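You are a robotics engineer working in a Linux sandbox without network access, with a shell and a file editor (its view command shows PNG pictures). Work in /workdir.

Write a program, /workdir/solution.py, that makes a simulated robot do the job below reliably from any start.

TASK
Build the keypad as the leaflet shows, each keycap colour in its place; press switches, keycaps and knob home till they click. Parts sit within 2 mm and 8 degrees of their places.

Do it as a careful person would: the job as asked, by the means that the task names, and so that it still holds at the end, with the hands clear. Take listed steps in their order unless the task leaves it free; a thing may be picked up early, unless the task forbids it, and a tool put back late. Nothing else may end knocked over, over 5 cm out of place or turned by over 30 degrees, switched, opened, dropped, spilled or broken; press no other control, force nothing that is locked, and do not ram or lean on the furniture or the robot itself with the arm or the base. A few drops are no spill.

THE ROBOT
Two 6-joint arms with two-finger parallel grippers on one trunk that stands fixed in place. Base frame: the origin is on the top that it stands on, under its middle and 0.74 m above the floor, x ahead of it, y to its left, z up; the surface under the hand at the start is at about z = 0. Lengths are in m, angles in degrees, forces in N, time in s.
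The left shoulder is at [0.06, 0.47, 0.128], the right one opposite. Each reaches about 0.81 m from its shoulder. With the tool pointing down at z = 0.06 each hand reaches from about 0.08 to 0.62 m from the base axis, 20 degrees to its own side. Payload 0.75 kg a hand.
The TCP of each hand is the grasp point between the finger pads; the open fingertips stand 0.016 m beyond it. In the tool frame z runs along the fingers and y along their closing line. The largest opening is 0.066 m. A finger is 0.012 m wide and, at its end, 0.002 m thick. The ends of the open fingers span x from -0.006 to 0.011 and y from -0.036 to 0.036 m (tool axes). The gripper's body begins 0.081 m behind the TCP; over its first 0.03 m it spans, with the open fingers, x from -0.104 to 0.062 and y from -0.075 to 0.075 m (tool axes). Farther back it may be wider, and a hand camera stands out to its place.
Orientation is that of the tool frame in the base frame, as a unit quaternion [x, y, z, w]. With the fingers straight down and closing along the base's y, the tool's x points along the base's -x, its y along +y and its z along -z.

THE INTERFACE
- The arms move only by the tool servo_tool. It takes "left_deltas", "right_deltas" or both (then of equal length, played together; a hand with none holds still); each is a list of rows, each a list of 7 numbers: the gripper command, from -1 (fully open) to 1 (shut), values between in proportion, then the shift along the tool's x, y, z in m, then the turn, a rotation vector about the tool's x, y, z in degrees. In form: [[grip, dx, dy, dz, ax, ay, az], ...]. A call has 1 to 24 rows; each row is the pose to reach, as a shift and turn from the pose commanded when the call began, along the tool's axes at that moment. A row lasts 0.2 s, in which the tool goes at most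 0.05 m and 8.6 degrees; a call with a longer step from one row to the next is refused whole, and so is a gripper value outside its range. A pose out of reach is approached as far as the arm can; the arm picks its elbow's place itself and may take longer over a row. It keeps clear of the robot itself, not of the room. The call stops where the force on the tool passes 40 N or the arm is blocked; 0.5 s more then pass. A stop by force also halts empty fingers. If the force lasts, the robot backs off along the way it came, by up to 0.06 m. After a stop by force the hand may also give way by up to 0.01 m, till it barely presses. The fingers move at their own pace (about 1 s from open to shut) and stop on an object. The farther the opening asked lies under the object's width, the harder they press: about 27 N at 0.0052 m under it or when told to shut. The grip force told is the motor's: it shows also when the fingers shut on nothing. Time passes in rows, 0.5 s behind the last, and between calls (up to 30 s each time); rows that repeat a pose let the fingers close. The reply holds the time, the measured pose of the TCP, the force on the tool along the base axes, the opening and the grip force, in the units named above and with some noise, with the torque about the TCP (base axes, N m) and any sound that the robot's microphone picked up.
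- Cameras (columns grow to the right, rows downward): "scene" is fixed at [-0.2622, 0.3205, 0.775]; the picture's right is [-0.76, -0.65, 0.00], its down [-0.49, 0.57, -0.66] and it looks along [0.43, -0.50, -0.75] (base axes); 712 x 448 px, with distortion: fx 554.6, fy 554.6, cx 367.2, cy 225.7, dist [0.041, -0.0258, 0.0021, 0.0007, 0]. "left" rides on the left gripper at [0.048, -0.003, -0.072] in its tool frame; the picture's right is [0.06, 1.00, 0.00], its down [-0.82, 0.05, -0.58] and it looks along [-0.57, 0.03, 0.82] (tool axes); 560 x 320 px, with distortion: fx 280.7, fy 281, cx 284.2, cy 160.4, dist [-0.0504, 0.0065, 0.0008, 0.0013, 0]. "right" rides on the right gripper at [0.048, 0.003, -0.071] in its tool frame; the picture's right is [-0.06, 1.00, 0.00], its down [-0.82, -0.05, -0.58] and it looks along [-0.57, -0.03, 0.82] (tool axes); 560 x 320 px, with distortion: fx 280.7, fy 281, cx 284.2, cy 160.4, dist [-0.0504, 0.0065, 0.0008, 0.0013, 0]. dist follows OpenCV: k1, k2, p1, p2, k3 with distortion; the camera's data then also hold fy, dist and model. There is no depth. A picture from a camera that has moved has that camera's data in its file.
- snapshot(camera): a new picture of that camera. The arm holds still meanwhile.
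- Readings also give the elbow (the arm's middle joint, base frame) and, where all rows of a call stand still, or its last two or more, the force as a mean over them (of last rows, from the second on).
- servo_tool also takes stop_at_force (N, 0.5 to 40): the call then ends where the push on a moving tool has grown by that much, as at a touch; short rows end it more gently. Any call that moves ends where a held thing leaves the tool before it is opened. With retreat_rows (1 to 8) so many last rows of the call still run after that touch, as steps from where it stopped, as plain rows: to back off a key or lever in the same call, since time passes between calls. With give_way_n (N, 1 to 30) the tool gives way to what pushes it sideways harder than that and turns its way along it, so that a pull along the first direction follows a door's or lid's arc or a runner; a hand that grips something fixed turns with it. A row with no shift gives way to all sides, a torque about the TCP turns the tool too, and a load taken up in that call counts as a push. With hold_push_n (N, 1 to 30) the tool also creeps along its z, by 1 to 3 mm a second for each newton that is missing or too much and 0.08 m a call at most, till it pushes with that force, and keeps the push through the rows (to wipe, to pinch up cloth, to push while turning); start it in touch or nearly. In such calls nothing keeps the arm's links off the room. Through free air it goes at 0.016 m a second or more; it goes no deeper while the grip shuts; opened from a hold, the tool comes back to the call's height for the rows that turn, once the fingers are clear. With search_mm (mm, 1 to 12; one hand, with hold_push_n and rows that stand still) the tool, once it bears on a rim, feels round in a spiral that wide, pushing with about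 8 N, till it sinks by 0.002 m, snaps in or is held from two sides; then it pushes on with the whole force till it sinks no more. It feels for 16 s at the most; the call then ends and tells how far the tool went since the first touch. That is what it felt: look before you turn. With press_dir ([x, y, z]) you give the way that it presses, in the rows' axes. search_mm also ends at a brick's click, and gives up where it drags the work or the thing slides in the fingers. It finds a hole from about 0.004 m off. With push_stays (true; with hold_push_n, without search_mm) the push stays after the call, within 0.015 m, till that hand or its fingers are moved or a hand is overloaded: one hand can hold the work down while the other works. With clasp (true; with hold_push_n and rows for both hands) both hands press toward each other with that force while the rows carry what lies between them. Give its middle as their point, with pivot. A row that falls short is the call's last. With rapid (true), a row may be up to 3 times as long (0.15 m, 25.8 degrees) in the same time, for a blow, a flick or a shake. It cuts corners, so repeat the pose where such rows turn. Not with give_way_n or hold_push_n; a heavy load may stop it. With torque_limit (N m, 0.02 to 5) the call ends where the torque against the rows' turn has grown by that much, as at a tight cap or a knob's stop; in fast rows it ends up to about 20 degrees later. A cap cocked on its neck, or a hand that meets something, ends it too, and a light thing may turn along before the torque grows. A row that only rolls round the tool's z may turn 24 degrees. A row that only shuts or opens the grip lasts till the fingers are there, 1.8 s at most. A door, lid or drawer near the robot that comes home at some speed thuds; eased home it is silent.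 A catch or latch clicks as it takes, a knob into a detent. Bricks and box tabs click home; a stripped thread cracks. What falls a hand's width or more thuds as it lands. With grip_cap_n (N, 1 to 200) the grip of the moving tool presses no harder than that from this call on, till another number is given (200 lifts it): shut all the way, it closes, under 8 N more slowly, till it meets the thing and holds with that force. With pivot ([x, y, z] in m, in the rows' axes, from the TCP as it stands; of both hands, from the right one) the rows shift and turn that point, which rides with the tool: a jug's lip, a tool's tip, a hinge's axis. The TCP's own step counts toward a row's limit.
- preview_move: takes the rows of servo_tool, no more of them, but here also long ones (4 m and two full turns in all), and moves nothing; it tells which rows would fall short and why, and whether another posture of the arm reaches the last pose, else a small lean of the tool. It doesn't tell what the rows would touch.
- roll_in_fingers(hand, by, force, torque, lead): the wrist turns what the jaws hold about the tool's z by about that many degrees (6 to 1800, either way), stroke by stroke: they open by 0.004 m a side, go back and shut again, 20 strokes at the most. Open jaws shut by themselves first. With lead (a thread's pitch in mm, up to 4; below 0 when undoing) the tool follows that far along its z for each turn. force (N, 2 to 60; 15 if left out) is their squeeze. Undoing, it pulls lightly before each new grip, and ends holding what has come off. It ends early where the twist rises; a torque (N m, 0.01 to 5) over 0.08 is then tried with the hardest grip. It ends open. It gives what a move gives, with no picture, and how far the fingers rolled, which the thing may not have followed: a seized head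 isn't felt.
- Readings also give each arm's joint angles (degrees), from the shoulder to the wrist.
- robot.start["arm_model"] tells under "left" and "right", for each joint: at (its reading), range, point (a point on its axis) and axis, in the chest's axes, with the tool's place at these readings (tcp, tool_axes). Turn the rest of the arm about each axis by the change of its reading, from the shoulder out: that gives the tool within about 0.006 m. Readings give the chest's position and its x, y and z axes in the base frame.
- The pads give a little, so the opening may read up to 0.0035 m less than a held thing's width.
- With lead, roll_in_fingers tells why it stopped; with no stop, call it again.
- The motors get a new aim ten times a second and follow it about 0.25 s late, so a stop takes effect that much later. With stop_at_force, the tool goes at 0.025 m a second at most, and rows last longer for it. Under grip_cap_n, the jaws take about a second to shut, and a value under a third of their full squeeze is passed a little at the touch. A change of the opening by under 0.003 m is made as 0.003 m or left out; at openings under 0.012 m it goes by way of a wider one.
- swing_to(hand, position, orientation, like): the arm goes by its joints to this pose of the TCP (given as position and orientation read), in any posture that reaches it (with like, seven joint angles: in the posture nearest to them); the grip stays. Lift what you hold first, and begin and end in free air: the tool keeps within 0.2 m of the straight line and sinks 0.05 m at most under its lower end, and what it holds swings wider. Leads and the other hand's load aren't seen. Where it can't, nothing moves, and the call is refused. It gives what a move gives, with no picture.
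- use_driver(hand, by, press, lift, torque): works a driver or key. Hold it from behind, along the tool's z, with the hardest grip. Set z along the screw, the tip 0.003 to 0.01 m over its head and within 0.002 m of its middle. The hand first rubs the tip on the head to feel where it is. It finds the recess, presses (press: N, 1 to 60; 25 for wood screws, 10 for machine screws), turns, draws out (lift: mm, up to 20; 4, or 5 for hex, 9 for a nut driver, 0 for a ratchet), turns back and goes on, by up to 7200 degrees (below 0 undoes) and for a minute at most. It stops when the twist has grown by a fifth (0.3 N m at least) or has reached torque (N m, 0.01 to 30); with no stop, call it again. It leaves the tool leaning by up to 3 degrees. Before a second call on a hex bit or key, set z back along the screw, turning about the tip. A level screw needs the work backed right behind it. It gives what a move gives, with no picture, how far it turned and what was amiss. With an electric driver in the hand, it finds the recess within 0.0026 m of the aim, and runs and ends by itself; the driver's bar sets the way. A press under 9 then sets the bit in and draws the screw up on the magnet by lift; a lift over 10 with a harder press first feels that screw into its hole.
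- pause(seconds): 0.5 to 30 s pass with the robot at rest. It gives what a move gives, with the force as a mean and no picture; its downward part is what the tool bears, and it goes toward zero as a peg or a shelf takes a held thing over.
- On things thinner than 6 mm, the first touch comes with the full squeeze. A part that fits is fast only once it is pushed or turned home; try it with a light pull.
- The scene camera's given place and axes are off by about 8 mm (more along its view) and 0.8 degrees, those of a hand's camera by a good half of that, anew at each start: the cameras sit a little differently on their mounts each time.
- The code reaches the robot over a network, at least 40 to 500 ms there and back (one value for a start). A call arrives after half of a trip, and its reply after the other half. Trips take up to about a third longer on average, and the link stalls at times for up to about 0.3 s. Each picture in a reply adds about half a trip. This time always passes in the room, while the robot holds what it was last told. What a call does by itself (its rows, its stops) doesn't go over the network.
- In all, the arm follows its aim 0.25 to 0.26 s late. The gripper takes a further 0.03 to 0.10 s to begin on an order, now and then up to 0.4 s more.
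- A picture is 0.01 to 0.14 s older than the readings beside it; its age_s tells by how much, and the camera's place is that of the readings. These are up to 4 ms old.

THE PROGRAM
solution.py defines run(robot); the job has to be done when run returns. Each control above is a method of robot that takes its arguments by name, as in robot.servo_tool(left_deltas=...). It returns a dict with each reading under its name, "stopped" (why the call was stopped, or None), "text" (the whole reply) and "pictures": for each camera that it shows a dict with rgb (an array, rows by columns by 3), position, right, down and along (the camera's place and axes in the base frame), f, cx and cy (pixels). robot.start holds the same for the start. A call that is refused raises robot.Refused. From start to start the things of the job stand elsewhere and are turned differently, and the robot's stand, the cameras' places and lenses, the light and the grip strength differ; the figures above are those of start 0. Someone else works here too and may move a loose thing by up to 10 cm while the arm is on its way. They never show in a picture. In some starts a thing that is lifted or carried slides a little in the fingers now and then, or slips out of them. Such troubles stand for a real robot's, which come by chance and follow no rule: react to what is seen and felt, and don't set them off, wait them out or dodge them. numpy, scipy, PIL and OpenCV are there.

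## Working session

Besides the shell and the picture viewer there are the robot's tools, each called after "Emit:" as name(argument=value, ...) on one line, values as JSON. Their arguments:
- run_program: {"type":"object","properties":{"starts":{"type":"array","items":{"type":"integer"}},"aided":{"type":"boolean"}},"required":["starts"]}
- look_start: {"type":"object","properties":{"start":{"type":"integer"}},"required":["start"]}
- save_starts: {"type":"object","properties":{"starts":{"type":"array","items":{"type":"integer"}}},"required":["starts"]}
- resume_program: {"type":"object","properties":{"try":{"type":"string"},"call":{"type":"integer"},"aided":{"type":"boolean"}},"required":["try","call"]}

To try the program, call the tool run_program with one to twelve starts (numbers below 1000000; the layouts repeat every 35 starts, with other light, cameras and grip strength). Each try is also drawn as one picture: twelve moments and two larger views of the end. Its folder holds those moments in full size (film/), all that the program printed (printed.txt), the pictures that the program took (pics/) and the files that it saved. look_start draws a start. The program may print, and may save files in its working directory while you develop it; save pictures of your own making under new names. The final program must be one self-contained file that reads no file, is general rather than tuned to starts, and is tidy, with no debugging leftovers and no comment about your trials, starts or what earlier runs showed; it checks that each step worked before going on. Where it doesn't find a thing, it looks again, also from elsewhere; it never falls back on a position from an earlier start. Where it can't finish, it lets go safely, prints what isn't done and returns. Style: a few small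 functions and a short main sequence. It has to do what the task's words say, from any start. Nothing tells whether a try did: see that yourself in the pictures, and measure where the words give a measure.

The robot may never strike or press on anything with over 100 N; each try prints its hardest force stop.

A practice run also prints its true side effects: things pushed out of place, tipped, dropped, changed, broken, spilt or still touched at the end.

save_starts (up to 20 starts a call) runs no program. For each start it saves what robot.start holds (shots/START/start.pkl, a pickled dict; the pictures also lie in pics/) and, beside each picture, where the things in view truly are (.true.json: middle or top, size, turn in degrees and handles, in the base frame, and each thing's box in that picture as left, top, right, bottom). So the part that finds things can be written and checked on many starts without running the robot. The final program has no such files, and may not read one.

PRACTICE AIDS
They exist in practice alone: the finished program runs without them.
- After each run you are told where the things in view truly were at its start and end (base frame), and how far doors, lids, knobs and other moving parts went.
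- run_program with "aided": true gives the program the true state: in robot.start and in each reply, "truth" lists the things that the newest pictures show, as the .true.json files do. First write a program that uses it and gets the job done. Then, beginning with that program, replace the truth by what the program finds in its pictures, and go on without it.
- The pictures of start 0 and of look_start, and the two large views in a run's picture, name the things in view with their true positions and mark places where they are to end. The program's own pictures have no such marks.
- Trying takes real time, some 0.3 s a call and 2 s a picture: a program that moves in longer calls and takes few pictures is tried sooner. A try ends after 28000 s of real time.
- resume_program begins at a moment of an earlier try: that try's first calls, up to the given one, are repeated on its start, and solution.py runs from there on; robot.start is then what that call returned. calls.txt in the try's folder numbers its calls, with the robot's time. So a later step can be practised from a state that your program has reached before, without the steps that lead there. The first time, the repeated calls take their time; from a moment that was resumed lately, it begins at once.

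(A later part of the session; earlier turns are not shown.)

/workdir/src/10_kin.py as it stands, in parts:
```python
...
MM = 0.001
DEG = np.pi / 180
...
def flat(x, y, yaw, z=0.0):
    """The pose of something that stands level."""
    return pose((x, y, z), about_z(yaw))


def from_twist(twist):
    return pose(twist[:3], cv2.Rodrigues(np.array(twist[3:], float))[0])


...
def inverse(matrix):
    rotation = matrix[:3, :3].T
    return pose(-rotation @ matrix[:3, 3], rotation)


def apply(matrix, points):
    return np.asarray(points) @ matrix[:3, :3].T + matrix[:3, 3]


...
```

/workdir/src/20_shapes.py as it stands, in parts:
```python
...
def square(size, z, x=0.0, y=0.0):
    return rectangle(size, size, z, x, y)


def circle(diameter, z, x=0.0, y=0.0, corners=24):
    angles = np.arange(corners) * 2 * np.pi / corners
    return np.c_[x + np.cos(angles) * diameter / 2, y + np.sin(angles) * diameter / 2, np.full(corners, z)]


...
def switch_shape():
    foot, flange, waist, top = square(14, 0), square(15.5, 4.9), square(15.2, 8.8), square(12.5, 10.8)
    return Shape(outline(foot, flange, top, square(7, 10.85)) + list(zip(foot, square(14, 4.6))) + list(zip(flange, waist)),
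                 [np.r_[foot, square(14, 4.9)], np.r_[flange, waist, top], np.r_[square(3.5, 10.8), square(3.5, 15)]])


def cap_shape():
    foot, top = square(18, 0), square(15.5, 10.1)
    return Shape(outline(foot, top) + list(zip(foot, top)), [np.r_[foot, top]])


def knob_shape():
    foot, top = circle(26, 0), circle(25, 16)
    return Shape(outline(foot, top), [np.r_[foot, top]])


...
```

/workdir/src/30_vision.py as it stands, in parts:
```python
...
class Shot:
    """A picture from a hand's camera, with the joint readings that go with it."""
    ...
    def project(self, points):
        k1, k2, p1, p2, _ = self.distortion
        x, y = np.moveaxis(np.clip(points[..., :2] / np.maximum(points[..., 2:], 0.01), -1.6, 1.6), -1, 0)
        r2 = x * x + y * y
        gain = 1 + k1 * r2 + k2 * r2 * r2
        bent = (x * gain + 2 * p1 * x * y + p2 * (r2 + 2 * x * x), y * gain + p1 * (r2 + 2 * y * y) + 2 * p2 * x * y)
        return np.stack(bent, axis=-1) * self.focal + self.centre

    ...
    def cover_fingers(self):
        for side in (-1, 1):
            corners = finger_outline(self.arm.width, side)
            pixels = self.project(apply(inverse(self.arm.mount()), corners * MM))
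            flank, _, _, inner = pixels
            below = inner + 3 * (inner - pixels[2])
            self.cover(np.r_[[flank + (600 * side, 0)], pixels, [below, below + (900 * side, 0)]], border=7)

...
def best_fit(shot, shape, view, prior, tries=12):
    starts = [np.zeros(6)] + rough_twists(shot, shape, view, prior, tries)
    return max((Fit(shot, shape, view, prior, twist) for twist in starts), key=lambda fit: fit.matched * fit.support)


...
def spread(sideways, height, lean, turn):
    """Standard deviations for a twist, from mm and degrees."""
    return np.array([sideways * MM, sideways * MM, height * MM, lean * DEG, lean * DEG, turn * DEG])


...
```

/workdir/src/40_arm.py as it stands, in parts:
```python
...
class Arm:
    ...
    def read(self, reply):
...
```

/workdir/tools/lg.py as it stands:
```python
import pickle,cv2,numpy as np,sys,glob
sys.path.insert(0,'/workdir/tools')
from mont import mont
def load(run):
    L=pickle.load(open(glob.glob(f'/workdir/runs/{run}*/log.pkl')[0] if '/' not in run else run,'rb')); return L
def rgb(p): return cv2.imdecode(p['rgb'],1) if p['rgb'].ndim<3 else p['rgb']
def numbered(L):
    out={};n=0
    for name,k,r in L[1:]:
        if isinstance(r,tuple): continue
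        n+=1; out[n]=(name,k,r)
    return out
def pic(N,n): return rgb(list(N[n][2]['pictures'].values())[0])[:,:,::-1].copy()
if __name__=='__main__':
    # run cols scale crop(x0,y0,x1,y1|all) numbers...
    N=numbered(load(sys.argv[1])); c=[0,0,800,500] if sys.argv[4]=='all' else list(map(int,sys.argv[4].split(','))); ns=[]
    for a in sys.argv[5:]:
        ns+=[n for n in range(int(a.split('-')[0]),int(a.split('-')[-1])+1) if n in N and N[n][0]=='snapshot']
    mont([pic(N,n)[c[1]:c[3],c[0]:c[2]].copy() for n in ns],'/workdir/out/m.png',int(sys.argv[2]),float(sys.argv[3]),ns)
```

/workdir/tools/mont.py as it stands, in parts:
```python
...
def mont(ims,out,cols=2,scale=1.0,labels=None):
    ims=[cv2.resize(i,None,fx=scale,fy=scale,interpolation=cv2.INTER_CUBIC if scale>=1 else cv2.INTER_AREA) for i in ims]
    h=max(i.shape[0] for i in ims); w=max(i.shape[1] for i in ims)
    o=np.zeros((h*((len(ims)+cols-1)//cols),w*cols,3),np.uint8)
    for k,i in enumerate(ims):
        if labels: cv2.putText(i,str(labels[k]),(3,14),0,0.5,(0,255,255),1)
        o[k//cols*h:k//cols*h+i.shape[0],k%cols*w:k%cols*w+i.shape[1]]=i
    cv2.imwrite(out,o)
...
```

```bash
cd /workdir; cat tools/mont.py; python - <<'E'
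import pickle
for s in (10,11,34):
    v=pickle.load(open(f'runs/014_start{s}/views.pkl','rb')); print(s,[(a[0],a[1]) for a in v])
    print(v[0][4][:2])
E
sed -n 1,30p runs/014_start10/printed.txt | cut -c1-200
```

```text
import sys,cv2,numpy as np,glob
def mont(ims,out,cols=2,scale=1.0,labels=None):
    ims=[cv2.resize(i,None,fx=scale,fy=scale,interpolation=cv2.INTER_CUBIC if scale>=1 else cv2.INTER_AREA) for i in ims]
    h=max(i.shape[0] for i in ims); w=max(i.shape[1] for i in ims)
    o=np.zeros((h*((len(ims)+cols-1)//cols),w*cols,3),np.uint8)
    for k,i in enumerate(ims):
        if labels: cv2.putText(i,str(labels[k]),(3,14),0,0.5,(0,255,255),1)
        o[k//cols*h:k//cols*h+i.shape[0],k%cols*w:k%cols*w+i.shape[1]]=i
    cv2.imwrite(out,o)
if __name__=='__main__':
    fs=sys.argv[4:]
    mont([cv2.imread(f) for f in fs],sys.argv[1],int(sys.argv[2]),float(sys.argv[3]),[f.split('/')[-1] for f in fs])
10 [('switch', 25), ('switch', 28), ('switch', 30), ('switch', 32), ('switch', 34), ('switch', 36), ('switch', 38), ('switch', 40), ('keycap', 44), ('keycap', 47), ('keycap', 49), ('keycap', 51), ('keycap', 53), ('keycap', 55), ('keycap', 57), ('keycap', 60)]
[{'name': 'keypad case', 'centre': [0.276, -0.117, 0.016], 'size': [0.132, 0.078, 0.032], 'yaw': 20.0, 'tilt': 0, 'foot_top_z': [0.0, 0.032]}, {'name': 'key switch', 'centre': [0.38, -0.088, 0.008], 'size': [0.016, 0.016, 0.015], 'yaw': -156.0, 'tilt': 0, 'foot_top_z': [0.0, 0.015]}]
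11 [('switch', 25), ('switch', 27), ('switch', 29), ('switch', 31), ('switch', 34), ('switch', 37), ('switch', 39), ('switch', 41), ('keycap', 44), ('keycap', 46), ('keycap', 49), ('keycap', 52), ('keycap', 55), ('keycap', 57), ('keycap', 59), ('keycap', 62), ('knob', 65), ('knob', 67), ('knob', 69), ('knob', 71), ('knob', 73), ('knob', 75), ('knob', 77), ('knob', 79)]
[{'name': 'keypad case', 'centre': [0.337, -0.03, 0.016], 'size': [0.132, 0.078, 0.032], 'yaw': -98.0, 'tilt': 0, 'foot_top_z': [0.0, 0.032]}, {'name': 'key switch', 'centre': [0.161, -0.176, 0.008], 'size': [0.016, 0.016, 0.015], 'yaw': -149.0, 'tilt': 0, 'foot_top_z': [0.0, 0.015]}]
34 [('switch', 25), ('switch', 28), ('switch', 30), ('switch', 32), ('switch', 34), ('switch', 36), ('switch', 38), ('switch', 40), ('keycap', 44), ('keycap', 47), ('keycap', 49), ('keycap', 51), ('keycap', 54), ('keycap', 56), ('keycap', 58), ('keycap', 61), ('knob', 64), ('knob', 66), ('knob', 69), ('knob', 72), ('knob', 74), ('knob', 76), ('knob', 79), ('knob', 81)]
[{'name': 'keypad case', 'centre': [0.328, -0.227, 0.016], 'size': [0.132, 0.078, 0.032], 'yaw': -90.0, 'tilt': 0, 'foot_top_z': [0.0, 0.032]}, {'name': 'key switch', 'centre': [0.448, -0.06, 0.008], 'size': [0.016, 0.016, 0.015], 'yaw': 18.0, 'tilt': 0, 'foot_top_z': [0.0, 0.015]}]
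recase
cal (np.float64(0.94), array([-2.09,  8.4 , -0.03,  1.91,  0.27, -5.71])) [ 0.5   0.01  0.02 -1.74  0.93 -2.9   0.    0.   -0.  ]
cal (np.float64(0.93), array([-1.48, -0.99, -0.04,  0.4 ,  0.15,  0.07])) [ 0.39  0.29 -0.38 -1.99  1.23 -3.32  0.05  1.49  1.08]
cal (np.float64(0.94), array([ 0.73, -0.76,  0.05, -0.08, -0.11, -0.15])) [ 0.39  0.2  -0.24 -1.93  1.28 -3.74  0.11  1.55  0.92]
cal (np.float64(0.95), array([-0.9 ,  0.72,  0.28,  0.1 ,  0.03,  0.05])) [ 0.27  0.34 -0.35 -1.95  1.32 -4.17 -0.54  1.63  0.7 ]
cal (np.float64(0.88), array([-0.2 , -0.74, -0.82, -0.29,  0.17,  0.1 ])) [ 0.2   0.25 -0.22 -1.89  1.19 -4.4  -1.82  1.68  0.66]
cal (np.float64(0.85), array([ 0.4 ,  0.16,  0.22,  0.11, -0.09, -0.05])) [ 0.21  0.23 -0.13 -1.9   1.21 -4.49 -1.94  1.65  0.76]
===== key switch [0.326, -0.026, 0.008]
grasp err [ 0.24 -0.28 -0.51] rpy [ 0.1   0.31 -0.12]
kin hold [-0.32 -0.31  6.53] rpy [-179.9    -0.31 -179.88]
 137.6 close F [4.4 7.  7.9] w 0.0145 32.8 
held 0.7659574468085106 [-0.32  0.02  5.64] rpy [-178.71   -1.65  179.74]
71 high 0.83 0.9 rel [-1.88  1.86 17.77] rpy [ 1.05  0.25 -0.01] cam side [-1.  0.]
73 mid False 0.85 rel [3.57 5.27 9.91] rpy [ 0.86 -0.44  0.09] cam side [-1.  0.]
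75 touch False 0.93 rel [ 1.71  3.25 -1.79] rpy [ 0.09 -0.33  0.08] cam side [-1.  0.]
z0 -1.7879299636122565 guess [ 0.89 -0.  ]
82  False 0.92 rel [ 2.06  0.64 -2.89] rpy [-0.6   0.55 -0.18] cam side [-1.  0.]
POKE off [0.33 0.68] trace [-1.46 -1.49  1.8 ] [-1.73 -2.22 -0.2 ] [-0.93 -1.   -0.43] [ 0.56 -0.02 -0.66] pre [ 0.89  0.66 -2.45] post [ 1.71  0.23 -2.91] F 9.8 
89  False 0.93 rel [ 2.44  0.5  -2.7 ] rpy [ 0.09 -0.12 -0.29] cam side [-1.  0.]
POKE off [1.5  0.35] trace [ 0.04 -0.1   3.78] [ 0.05 -0.19  2.64] [ 0.34 -0.4   1.92] [ 0.79 -0.06  0.12] pre [ 2.29  0.29 -1.67] post [ 2.17  0.52 -2.72] F 6.7 
96  False 0.91 rel [ 1.65 -0.23 -2.94] rpy [-0.51  0.43 -0.09] cam side [-1.  0.]
POKE off [ 1.01 -0.14] trace [-0.54 -0.51  1.96] [-1.05 -1.01  1.44] [-0.83 -1.12  0.27] [ 0.06 -0.53 -0.48] pre [ 1.07 -0.67 -2.27] post [ 1.26 -0.41 -3.01] F 2.7 
103  False 0.93 rel [ 1.56  0.65 -3.06] rpy [-0.4  -0.41 -0.29] cam side [-1.  0.]
POKE off [1.55 0.88] trace [ 1.45 -0.61  5.05] [ 0.94 -1.08  3.65] [ 0.22 -1.13  1.79] [-0.56 -0.43 -0.75] pre [ 0.99  0.45 -2.54] post [ 1.3   0.57 -3.04] F 8.9 
110  False 0.91 rel [ 1.95  0.39 -3.84] rpy [ 0.28 -0.03  0.  ] cam side [-1.  0.]
POKE off [1.7  0.59] trace [ 0.21 -0.2   4.85] [ 0.57 -0.27  3.26] [ 0.5  -0.37  1.39] [-0.22 -0.73  0.31] pre [ 1.48 -0.14 -1.48] post [ 1.66  0.24 -3.93] F 5.5 
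117  False 0.92 rel [ 2.03  0.25 -4.31] rpy [ 0.17 -0.04  0.36] cam side [-1.  0.]
POKE off [ 1.05 -0.54] trace [-0.04  0.02  4.52] [-0.24 -0.2   3.09] [0.18 0.05 1.8 ] [0.09 0.08 0.26] pre [ 1.14 -0.46 -1.53] post [ 1.57  0.03 -4.33] F 7.1 
124  False 0.91 rel [ 2.12  0.73 -2.98] rpy [ 0.14 -0.16 -0.53] cam side [-1.  0.]
POKE off [0.89 0.3 ] trace [0.22 0.66 4.28] [0.41 0.84 4.31] [1.07 1.3  4.35] [0.32 0.85 0.54] pre [ 1.21  1.14 -1.25] post [ 1.67  0.5  -2.99] F 11.2 
```

```bash
cd /workdir; cat > tools/crops.py <<'E'
import sys,pickle; sys.path.insert(0,'/workdir/tools')
from lg import *
exec(''.join(open(f).read() for f in sorted(glob.glob('/workdir/src/*.py'))))
class FA: q=None
def views(st,name):
    N=numbered(load(f'014_start{st}')); V=[v for v in pickle.load(open(f'/workdir/runs/014_start{st}/views.pkl','rb')) if v[0]==name]; out=[]
    for nm,n,cam,cp,truth,mount,w in V:
        p=dict(list(N[n][2]['pictures'].values())[0]); p['rgb']=pic(N,n)[:,:,::-1].copy(); a=FA(); a.width=w; a.mount=lambda m=mount:m
        s=Shot(a,p); s.cover_fingers(); out.append((s,cam,truth))
    if not out: return [],None
    # the thing looked at
    best=min([t for t in out[0][2] if name in t['name']],key=lambda t:sum(np.linalg.norm(s.project(apply(inverse(c),np.array(t['centre'])))-(280,150)) for s,c,_ in out))
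    return out,best
if __name__=='__main__':
    ims=[]
    for st in (10,11,34):
        vs,t=views(st,sys.argv[1])
        for s,cam,_ in vs:
            u=np.round(s.project(apply(inverse(cam),np.array(t['centre'])))).astype(int)
            im=cv2.copyMakeBorder(s.image[:,:,::-1].astype(np.uint8),60,60,60,60,0); r=int(sys.argv[2]); ims.append(im[u[1]+60-r:u[1]+60+r,u[0]+60-r:u[0]+60+r].copy())
    mont(ims,'/workdir/out/m.png',6,130/int(sys.argv[2]))
E
python tools/crops.py switch 32
```

```text
(no output)
```

View /workdir/out/m.png

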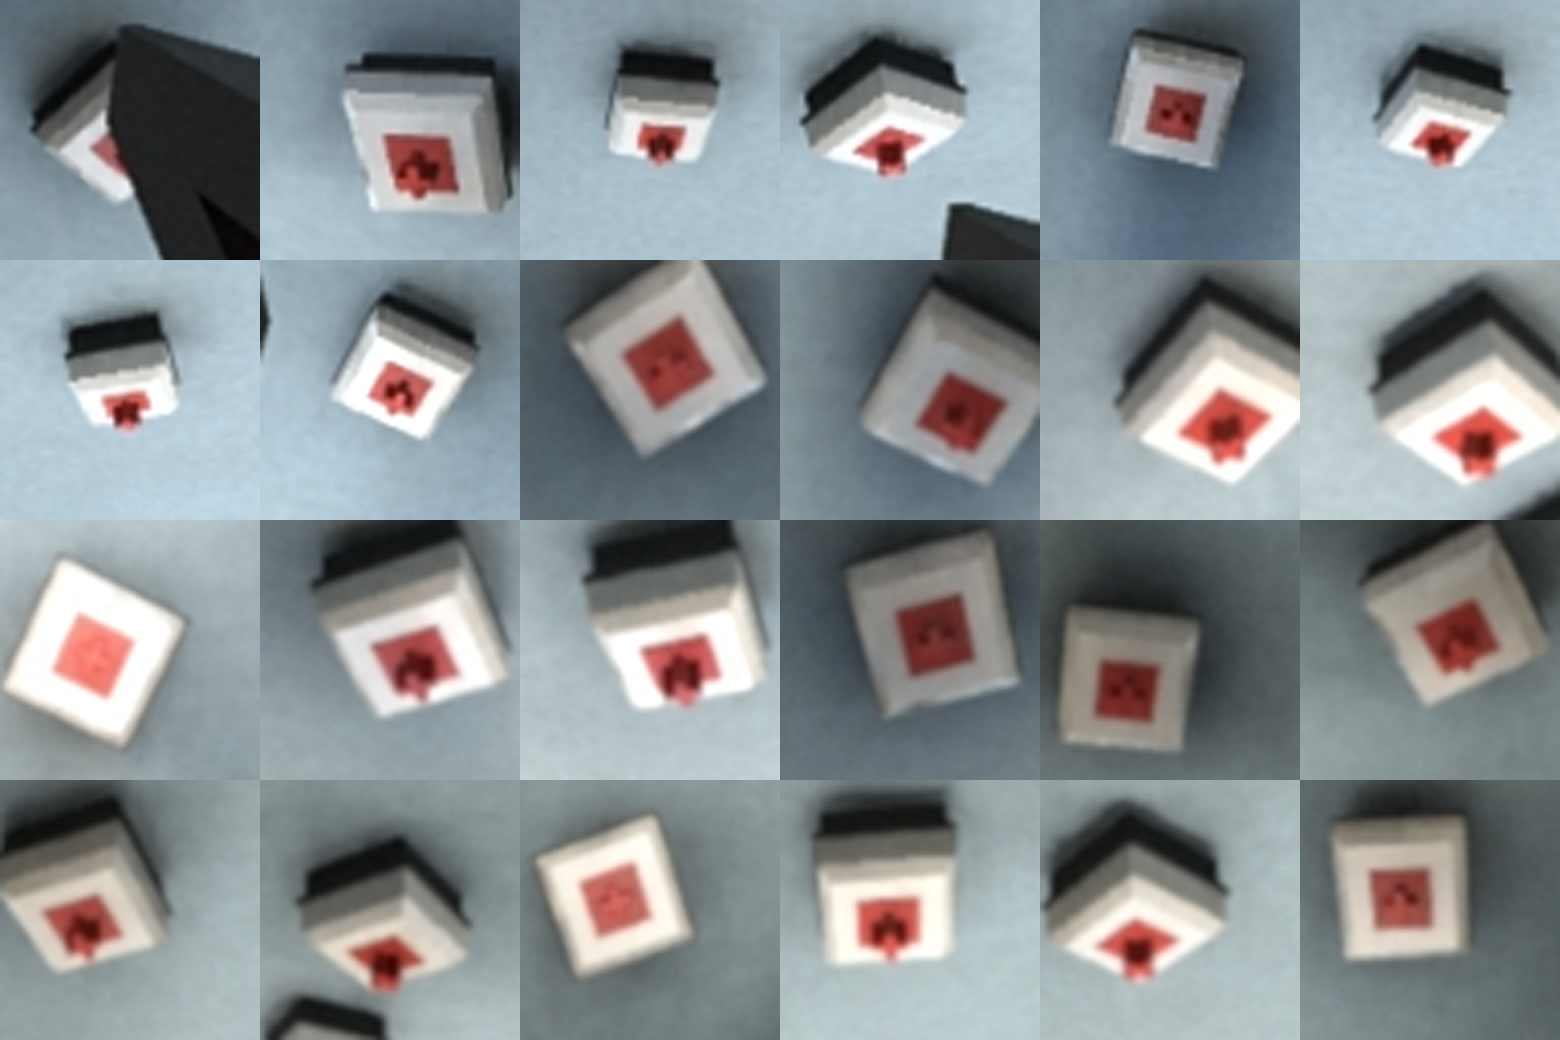

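```bash
cd /workdir; python tools/crops.py keycap 40; cp out/m.png out/m1.png; python tools/crops.py knob 55; cp out/m.png out/m2.png
```

```text
(no output)
```

View /workdir/out/m1.png

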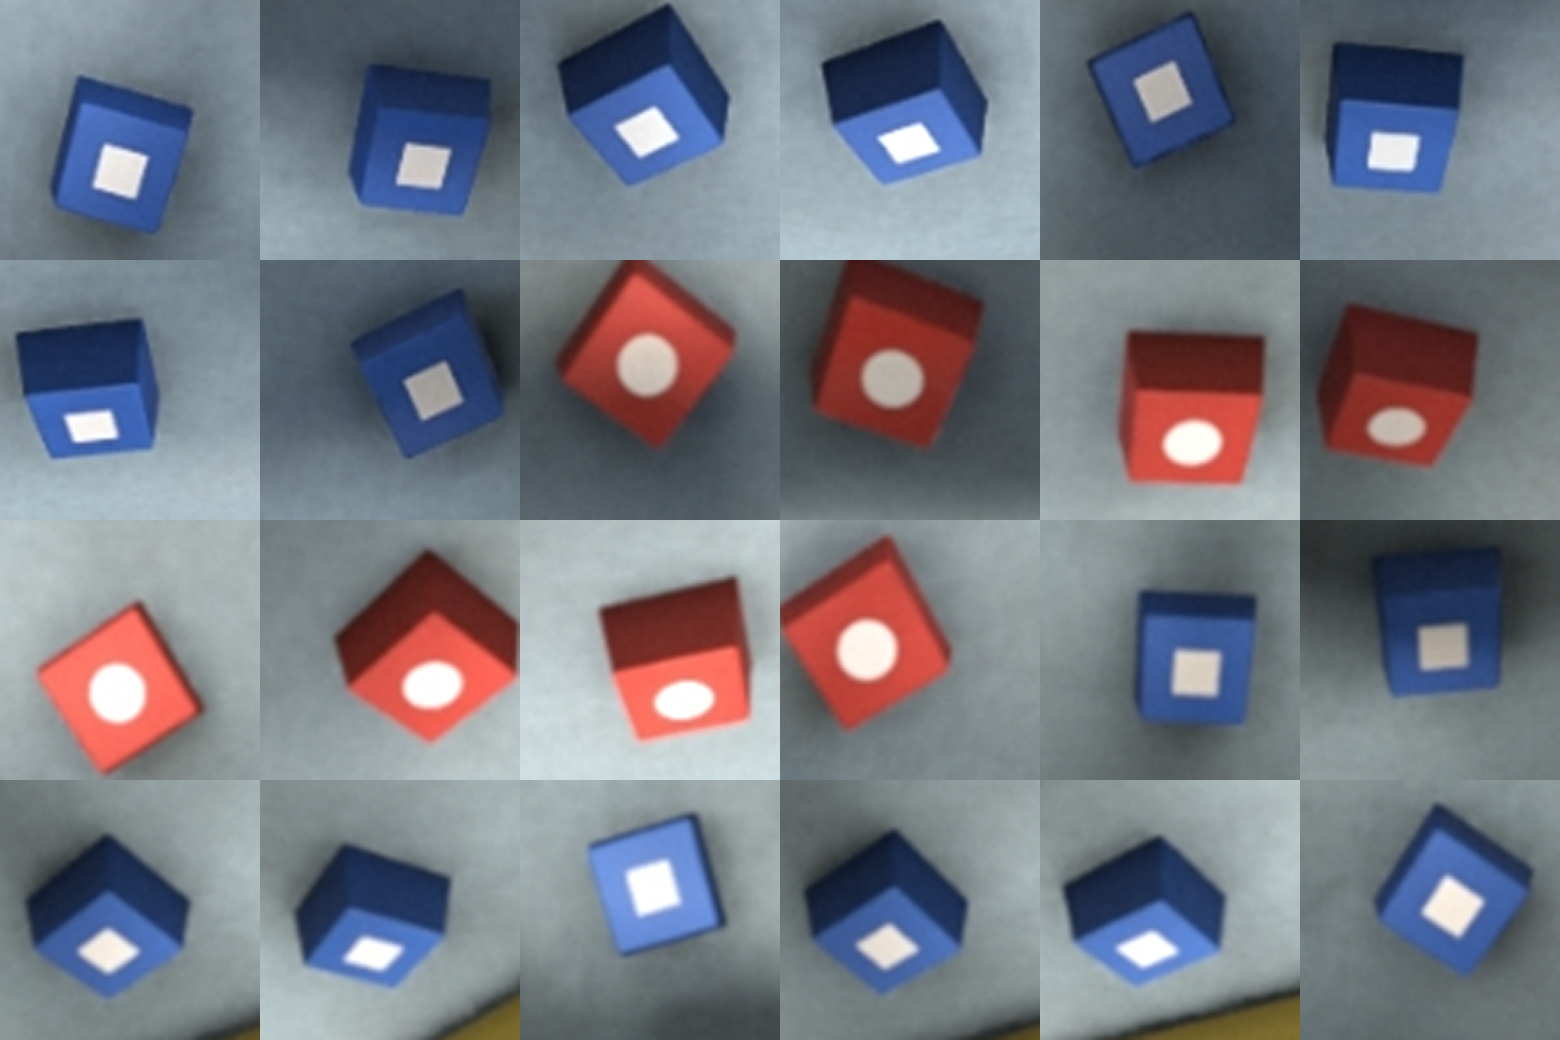

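View /workdir/out/m2.png

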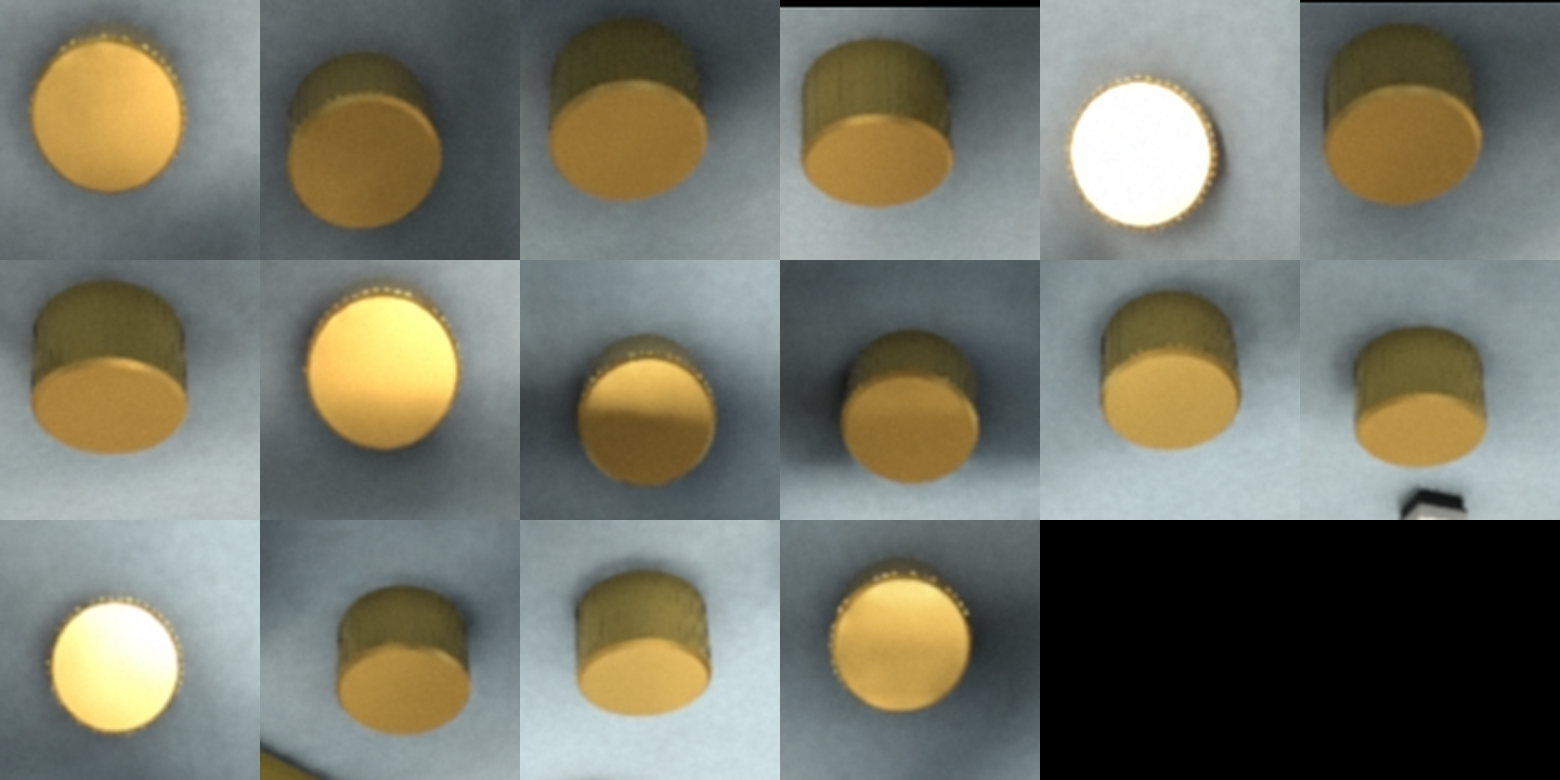

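```bash
cd /workdir; cat > tools/dims.py <<'E'
import sys; sys.path.insert(0,'/workdir/tools')
from crops import *
np.set_printoptions(suppress=True, linewidth=200, precision=2)
def sw(p):
    a0,af,z0,z1,a1,a2,z2,a3,z3,a4=p
    return [(square(a0,0),square(a0,z0)),(square(af,z0),square(af,z1)),(square(a1,z1),square(a2,z2)),(square(a2,z2),square(a3,z3)),(square(a4,z3),square(a4,z3+.05))]
def cp(p):
    a0,a1,z1=p
    return [(square(a0,0),square(a1,z1))]
def kn(p):
    a0,z0,a1,z1=p
    return [(circle(a0,0,corners=32),circle(a0,z0,corners=32)),(circle(a0,z0,corners=32),circle(a1,z1,corners=32))]
name=sys.argv[1]
fn,p0,shape={'switch':(sw,[13.9,15.6,5,5.8,15.2,15,9,12.5,11,7],switch_shape()),'keycap':(cp,[18,15.5,10],cap_shape()),'knob':(kn,[26,15,24.5,16],knob_shape())}[name]
p0=np.array(p0,float); SS=8
def sd(poly,X,Y):  # soft coverage of a convex polygon
    area=np.sum(poly[:,0]*np.roll(poly[:,1],-1)-poly[:,1]*np.roll(poly[:,0],-1)); cov=np.ones_like(X)
    if area<0: poly=poly[::-1]
    for a,b in zip(poly,np.roll(poly,-1,0)):
        d=b-a; L=np.hypot(*d)
        if L>1e-9: cov=np.minimum(cov,np.clip(((Y-a[1])*d[0]-(X-a[0])*d[1])/L*3+.5,0,1))
    return cov
class V:
    def __init__(s,shot,cam,place,st):
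        s.shot,s.cam,s.place,s.st=shot,cam,place,st; s.view=inverse(cam)@place
        pix=shot.project(apply(s.view,np.vstack([np.vstack(r) for r in fn(p0)])*MM)); s.lo=np.floor(pix.min(0)-7).astype(int); s.hi=np.ceil(pix.max(0)+7).astype(int)
        s.ok=np.all(s.lo>=0) and s.hi[0]<560 and s.hi[1]<320
        if not s.ok: return
        n=s.hi-s.lo; s.n=n; s.Y,s.X=(np.mgrid[:n[1]*3,:n[0]*3]-1)/3.+s.lo[::-1,None,None]
        s.img=shot.image[s.lo[1]:s.hi[1],s.lo[0]:s.hi[0]]
        m=np.zeros((n[1],n[0]),np.uint8); cv2.fillPoly(m,[cv2.convexHull(np.round(pix-s.lo).astype(np.int32))],1); m=cv2.dilate(m,np.ones((7,7),np.uint8))
        def hide(pts,b=3):
            h=np.zeros_like(m); cv2.fillPoly(h,[cv2.convexHull(np.round(shot.project(apply(s.view,pts*MM))-s.lo).astype(np.int32))],1); m[cv2.dilate(h,np.ones((b,b),np.uint8))>0]=0
        if name=='switch': hide(np.r_[circle(4.6,11),circle(4.6,15)])
        if name=='keycap': hide(circle(10,10),5)
        s.m=(m>0)&(shot.clear[s.lo[1]:s.hi[1],s.lo[0]:s.hi[0]]>0); s.tw=np.zeros(6)
    def res(s,p,tw,sig,img=False):
        view=s.view@from_twist(tw); eye=inverse(view)[:3,3]/MM; layers=[]; pr=lambda q:s.shot.project(apply(view,q*MM)); eye0=inverse(s.view)[:3,3]/MM
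        for (lo,hi),(lo0,hi0) in zip(fn(p),fn(p0)):
            sil=cv2.convexHull(pr(np.r_[lo,hi]).astype(np.float32))[:,0].astype(float); cover=sd(sil,s.X,s.Y); layers=[l*(1-cover) for l in layers]
            top=sd(pr(hi),s.X,s.Y); rest=np.clip(cover-top,0,1); sides=[]
            if len(lo)==4:
                for i in range(4):
                    f=np.array([lo[i],lo[(i+1)%4],hi[(i+1)%4],hi[i]]); nrm=np.cross(f[1]-f[0],f[3]-f[0])
                    sides.append(sd(pr(f),s.X,s.Y)*((eye-f[0])@nrm>0))
                tot=sum(sides)+1e-6; layers+=[rest*k/tot for k in sides]
            else: 
                c=pr(np.array([[0,0,8.]]))[0]; layers+=[rest,rest*(s.X-c[0])/30,rest*(s.Y-c[1])/30,rest*((s.X-c[0])/30)**2,rest*((s.Y-c[1])/30)**2,rest*(s.X-c[0])*(s.Y-c[1])/900]
            layers.append(top)
        cov=sd(cv2.convexHull(pr(np.vstack([np.vstack(r) for r in fn(p)])).astype(np.float32))[:,0].astype(float),s.X,s.Y) if name!='switch' else np.clip(sum(layers),0,1)
        bg=1-cov; x=(s.X-s.X.mean())/30; y=(s.Y-s.Y.mean())/30
        layers+=[bg*k for k in (1,x,y,x*x,y*y,x*y,x**3,y**3,x*x*y,x*y*y)]+[top*x,top*y]
        A=np.stack([cv2.GaussianBlur(l.astype(np.float64),(19,19),sig*3)[1::3,1::3][s.m] for l in layers],1); b=s.img[s.m]
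        c=np.linalg.solve(A.T@A+.003*np.eye(A.shape[1]),A.T@(b-100)); r=b-100-A@c
        if img: o=np.zeros_like(s.img); o[s.m]=A@c+100; return np.hstack([s.img,o,(s.img-o)*s.m[...,None]*4+128])
        return r.ravel()/12
VS=[]
for st in (10,11,34):
    vs,t=views(st,name)
    for shot,cam,_ in vs:
        place=flat(*t['centre'][:2],t['yaw']*DEG); f=best_fit(shot,shape,inverse(cam)@place,np.diag(spread(4,.05,.05,2)**2),30)
        v=V(shot,cam,place@from_twist(f.twist),st)
        if v.ok and f.support>.6 and v.m.sum()>400: VS.append(v)
print(len(VS)); p=p0.copy(); sig={10:.6,11:.9,34:.9}; PR=1/spread(3,.6,.25,3 if name!='knob' else .01)**2; n=len(p)
for it in range(7):
    H=np.eye(n+3)*np.r_[np.ones(n),[10]*3]; g=np.r_[(p0-p),0,0,0]; keep=[]
    for v in VS:
        k=(10,11,34).index(v.st); r=v.res(p,v.tw,sig[v.st]); w=1/(1+r**2)
        Jd=np.zeros((len(r),n+3))
        for i in range(n): Jd[:,i]=(v.res(p+.03*(np.arange(n)==i),v.tw,sig[v.st])-r)/.03
        Jd[:,n+k]=(v.res(p,v.tw,sig[v.st]+.02)-r)/.02
        e=spread(.03,.03,.1,.1); Jt=np.stack([(v.res(p,v.tw+e*(np.arange(6)==i),sig[v.st])-r)/e[i] for i in range(6)],1); w=w/6
        C=np.linalg.inv(Jt.T@(Jt*w[:,None])+np.diag(PR)); B=Jd.T@(Jt*w[:,None]); gt=-Jt.T@(w*r)-PR*v.tw
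        H+=Jd.T@(Jd*w[:,None])-B@C@B.T; g+=-Jd.T@(w*r)-B@C@gt; keep.append((C,B,gt))
    d=np.linalg.solve(H,g); p+=d[:n]
    for k,st in enumerate((10,11,34)): sig[st]+=d[n+k]
    for v,(C,B,gt) in zip(VS,keep): v.tw=v.tw+C@(gt-B.T@d)
    print(p,np.array(list(sig.values())),flush=True)
print('sd',np.sqrt(np.diag(np.linalg.inv(H))))
print('z',np.array([v.tw[2]/MM for v in VS]))
mont([np.clip(v.res(p,v.tw,sig[v.st],True),0,255).astype(np.uint8)[:,:,::-1].copy() for v in VS[::2]],f'/workdir/out/d_{name}.png',2,4 if name!='knob' else 2.5)
E
export OMP_NUM_THREADS=1; (time python tools/dims.py switch) 2>&1 & (python tools/dims.py keycap; python tools/dims.py knob) > out/d.txt 2>&1; wait; cat out/d.txt
```

```text
23
[13.95 15.56  4.84  5.66 15.13 14.93  9.   12.51 10.87  6.89] [0.62 0.97 0.97]
[13.97 15.52  4.6   5.5  15.   14.89  9.   12.44 10.79  6.86] [0.61 0.97 0.97]
[13.97 15.52  4.5   5.42 14.95 14.85  9.02 12.42 10.78  6.85] [0.6  0.96 0.96]
[13.96 15.49  4.44  5.35 14.94 14.82  9.03 12.39 10.78  6.85] [0.6  0.95 0.96]
[13.94 15.5   4.45  5.36 14.94 14.78  9.06 12.37 10.78  6.85] [0.6  0.95 0.96]
[13.93 15.5   4.47  5.37 14.95 14.76  9.09 12.36 10.79  6.85] [0.59 0.95 0.96]
[13.92 15.5   4.48  5.36 14.96 14.76  9.11 12.36 10.79  6.84] [0.59 0.95 0.96]
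sd [0.03 0.03 0.05 0.06 0.07 0.02 0.02 0.02 0.02 0.02 0.01 0.02 0.02]
z [ 0.35  0.17  0.19 -0.37 -0.5  -0.06  0.49  0.27 -0.13  0.12  0.44  0.9   0.45  0.49 -0.38 -0.56 -0.29  0.1  -0.44 -0.19  0.27 -0.09 -0.07]

real	1m37.077s
user	1m35.349s
sys	0m0.412s
23
[17.62 15.49  9.91] [0.68 1.08 1.05]
[17.52 15.5   9.78] [0.67 1.11 1.02]
[17.52 15.51  9.72] [0.65 1.09 0.99]
[17.54 15.52  9.71] [0.64 1.08 0.98]
[17.55 15.52  9.71] [0.64 1.08 0.97]
[17.56 15.52  9.7 ] [0.64 1.07 0.97]
[17.57 15.52  9.7 ] [0.64 1.07 0.97]
sd [0.03 0.02 0.03 0.02 0.02 0.02]
z [ 0.21 -0.24 -0.07  0.24  0.47  0.7   0.36  0.53  0.55  0.86 -0.81  0.62 -0.34 -0.37  0.54  0.09  0.12 -1.16 -0.89 -0.14 -1.   -0.86  0.29]
14
[26.   14.91 24.62 15.78] [0.6  0.99 1.03]
[26.04 14.9  24.7  15.72] [0.6  1.02 1.08]
[26.07 14.92 24.69 15.73] [0.6  1.02 1.09]
[26.08 14.95 24.66 15.74] [0.6  1.02 1.08]
[26.08 14.92 24.61 15.68] [0.6  1.   1.07]
[26.08 14.9  24.55 15.67] [0.6  0.97 1.07]
[26.1  14.9  24.51 15.68] [0.6  0.96 1.06]
sd [0.02 0.05 0.04 0.05 0.32 0.03 0.03]
z [ 0.28  0.01  1.28  0.06 -0.08 -0.82 -0.57 -0.18 -0.28  0.09 -0.37  0.58  0.22 -0.35]
```

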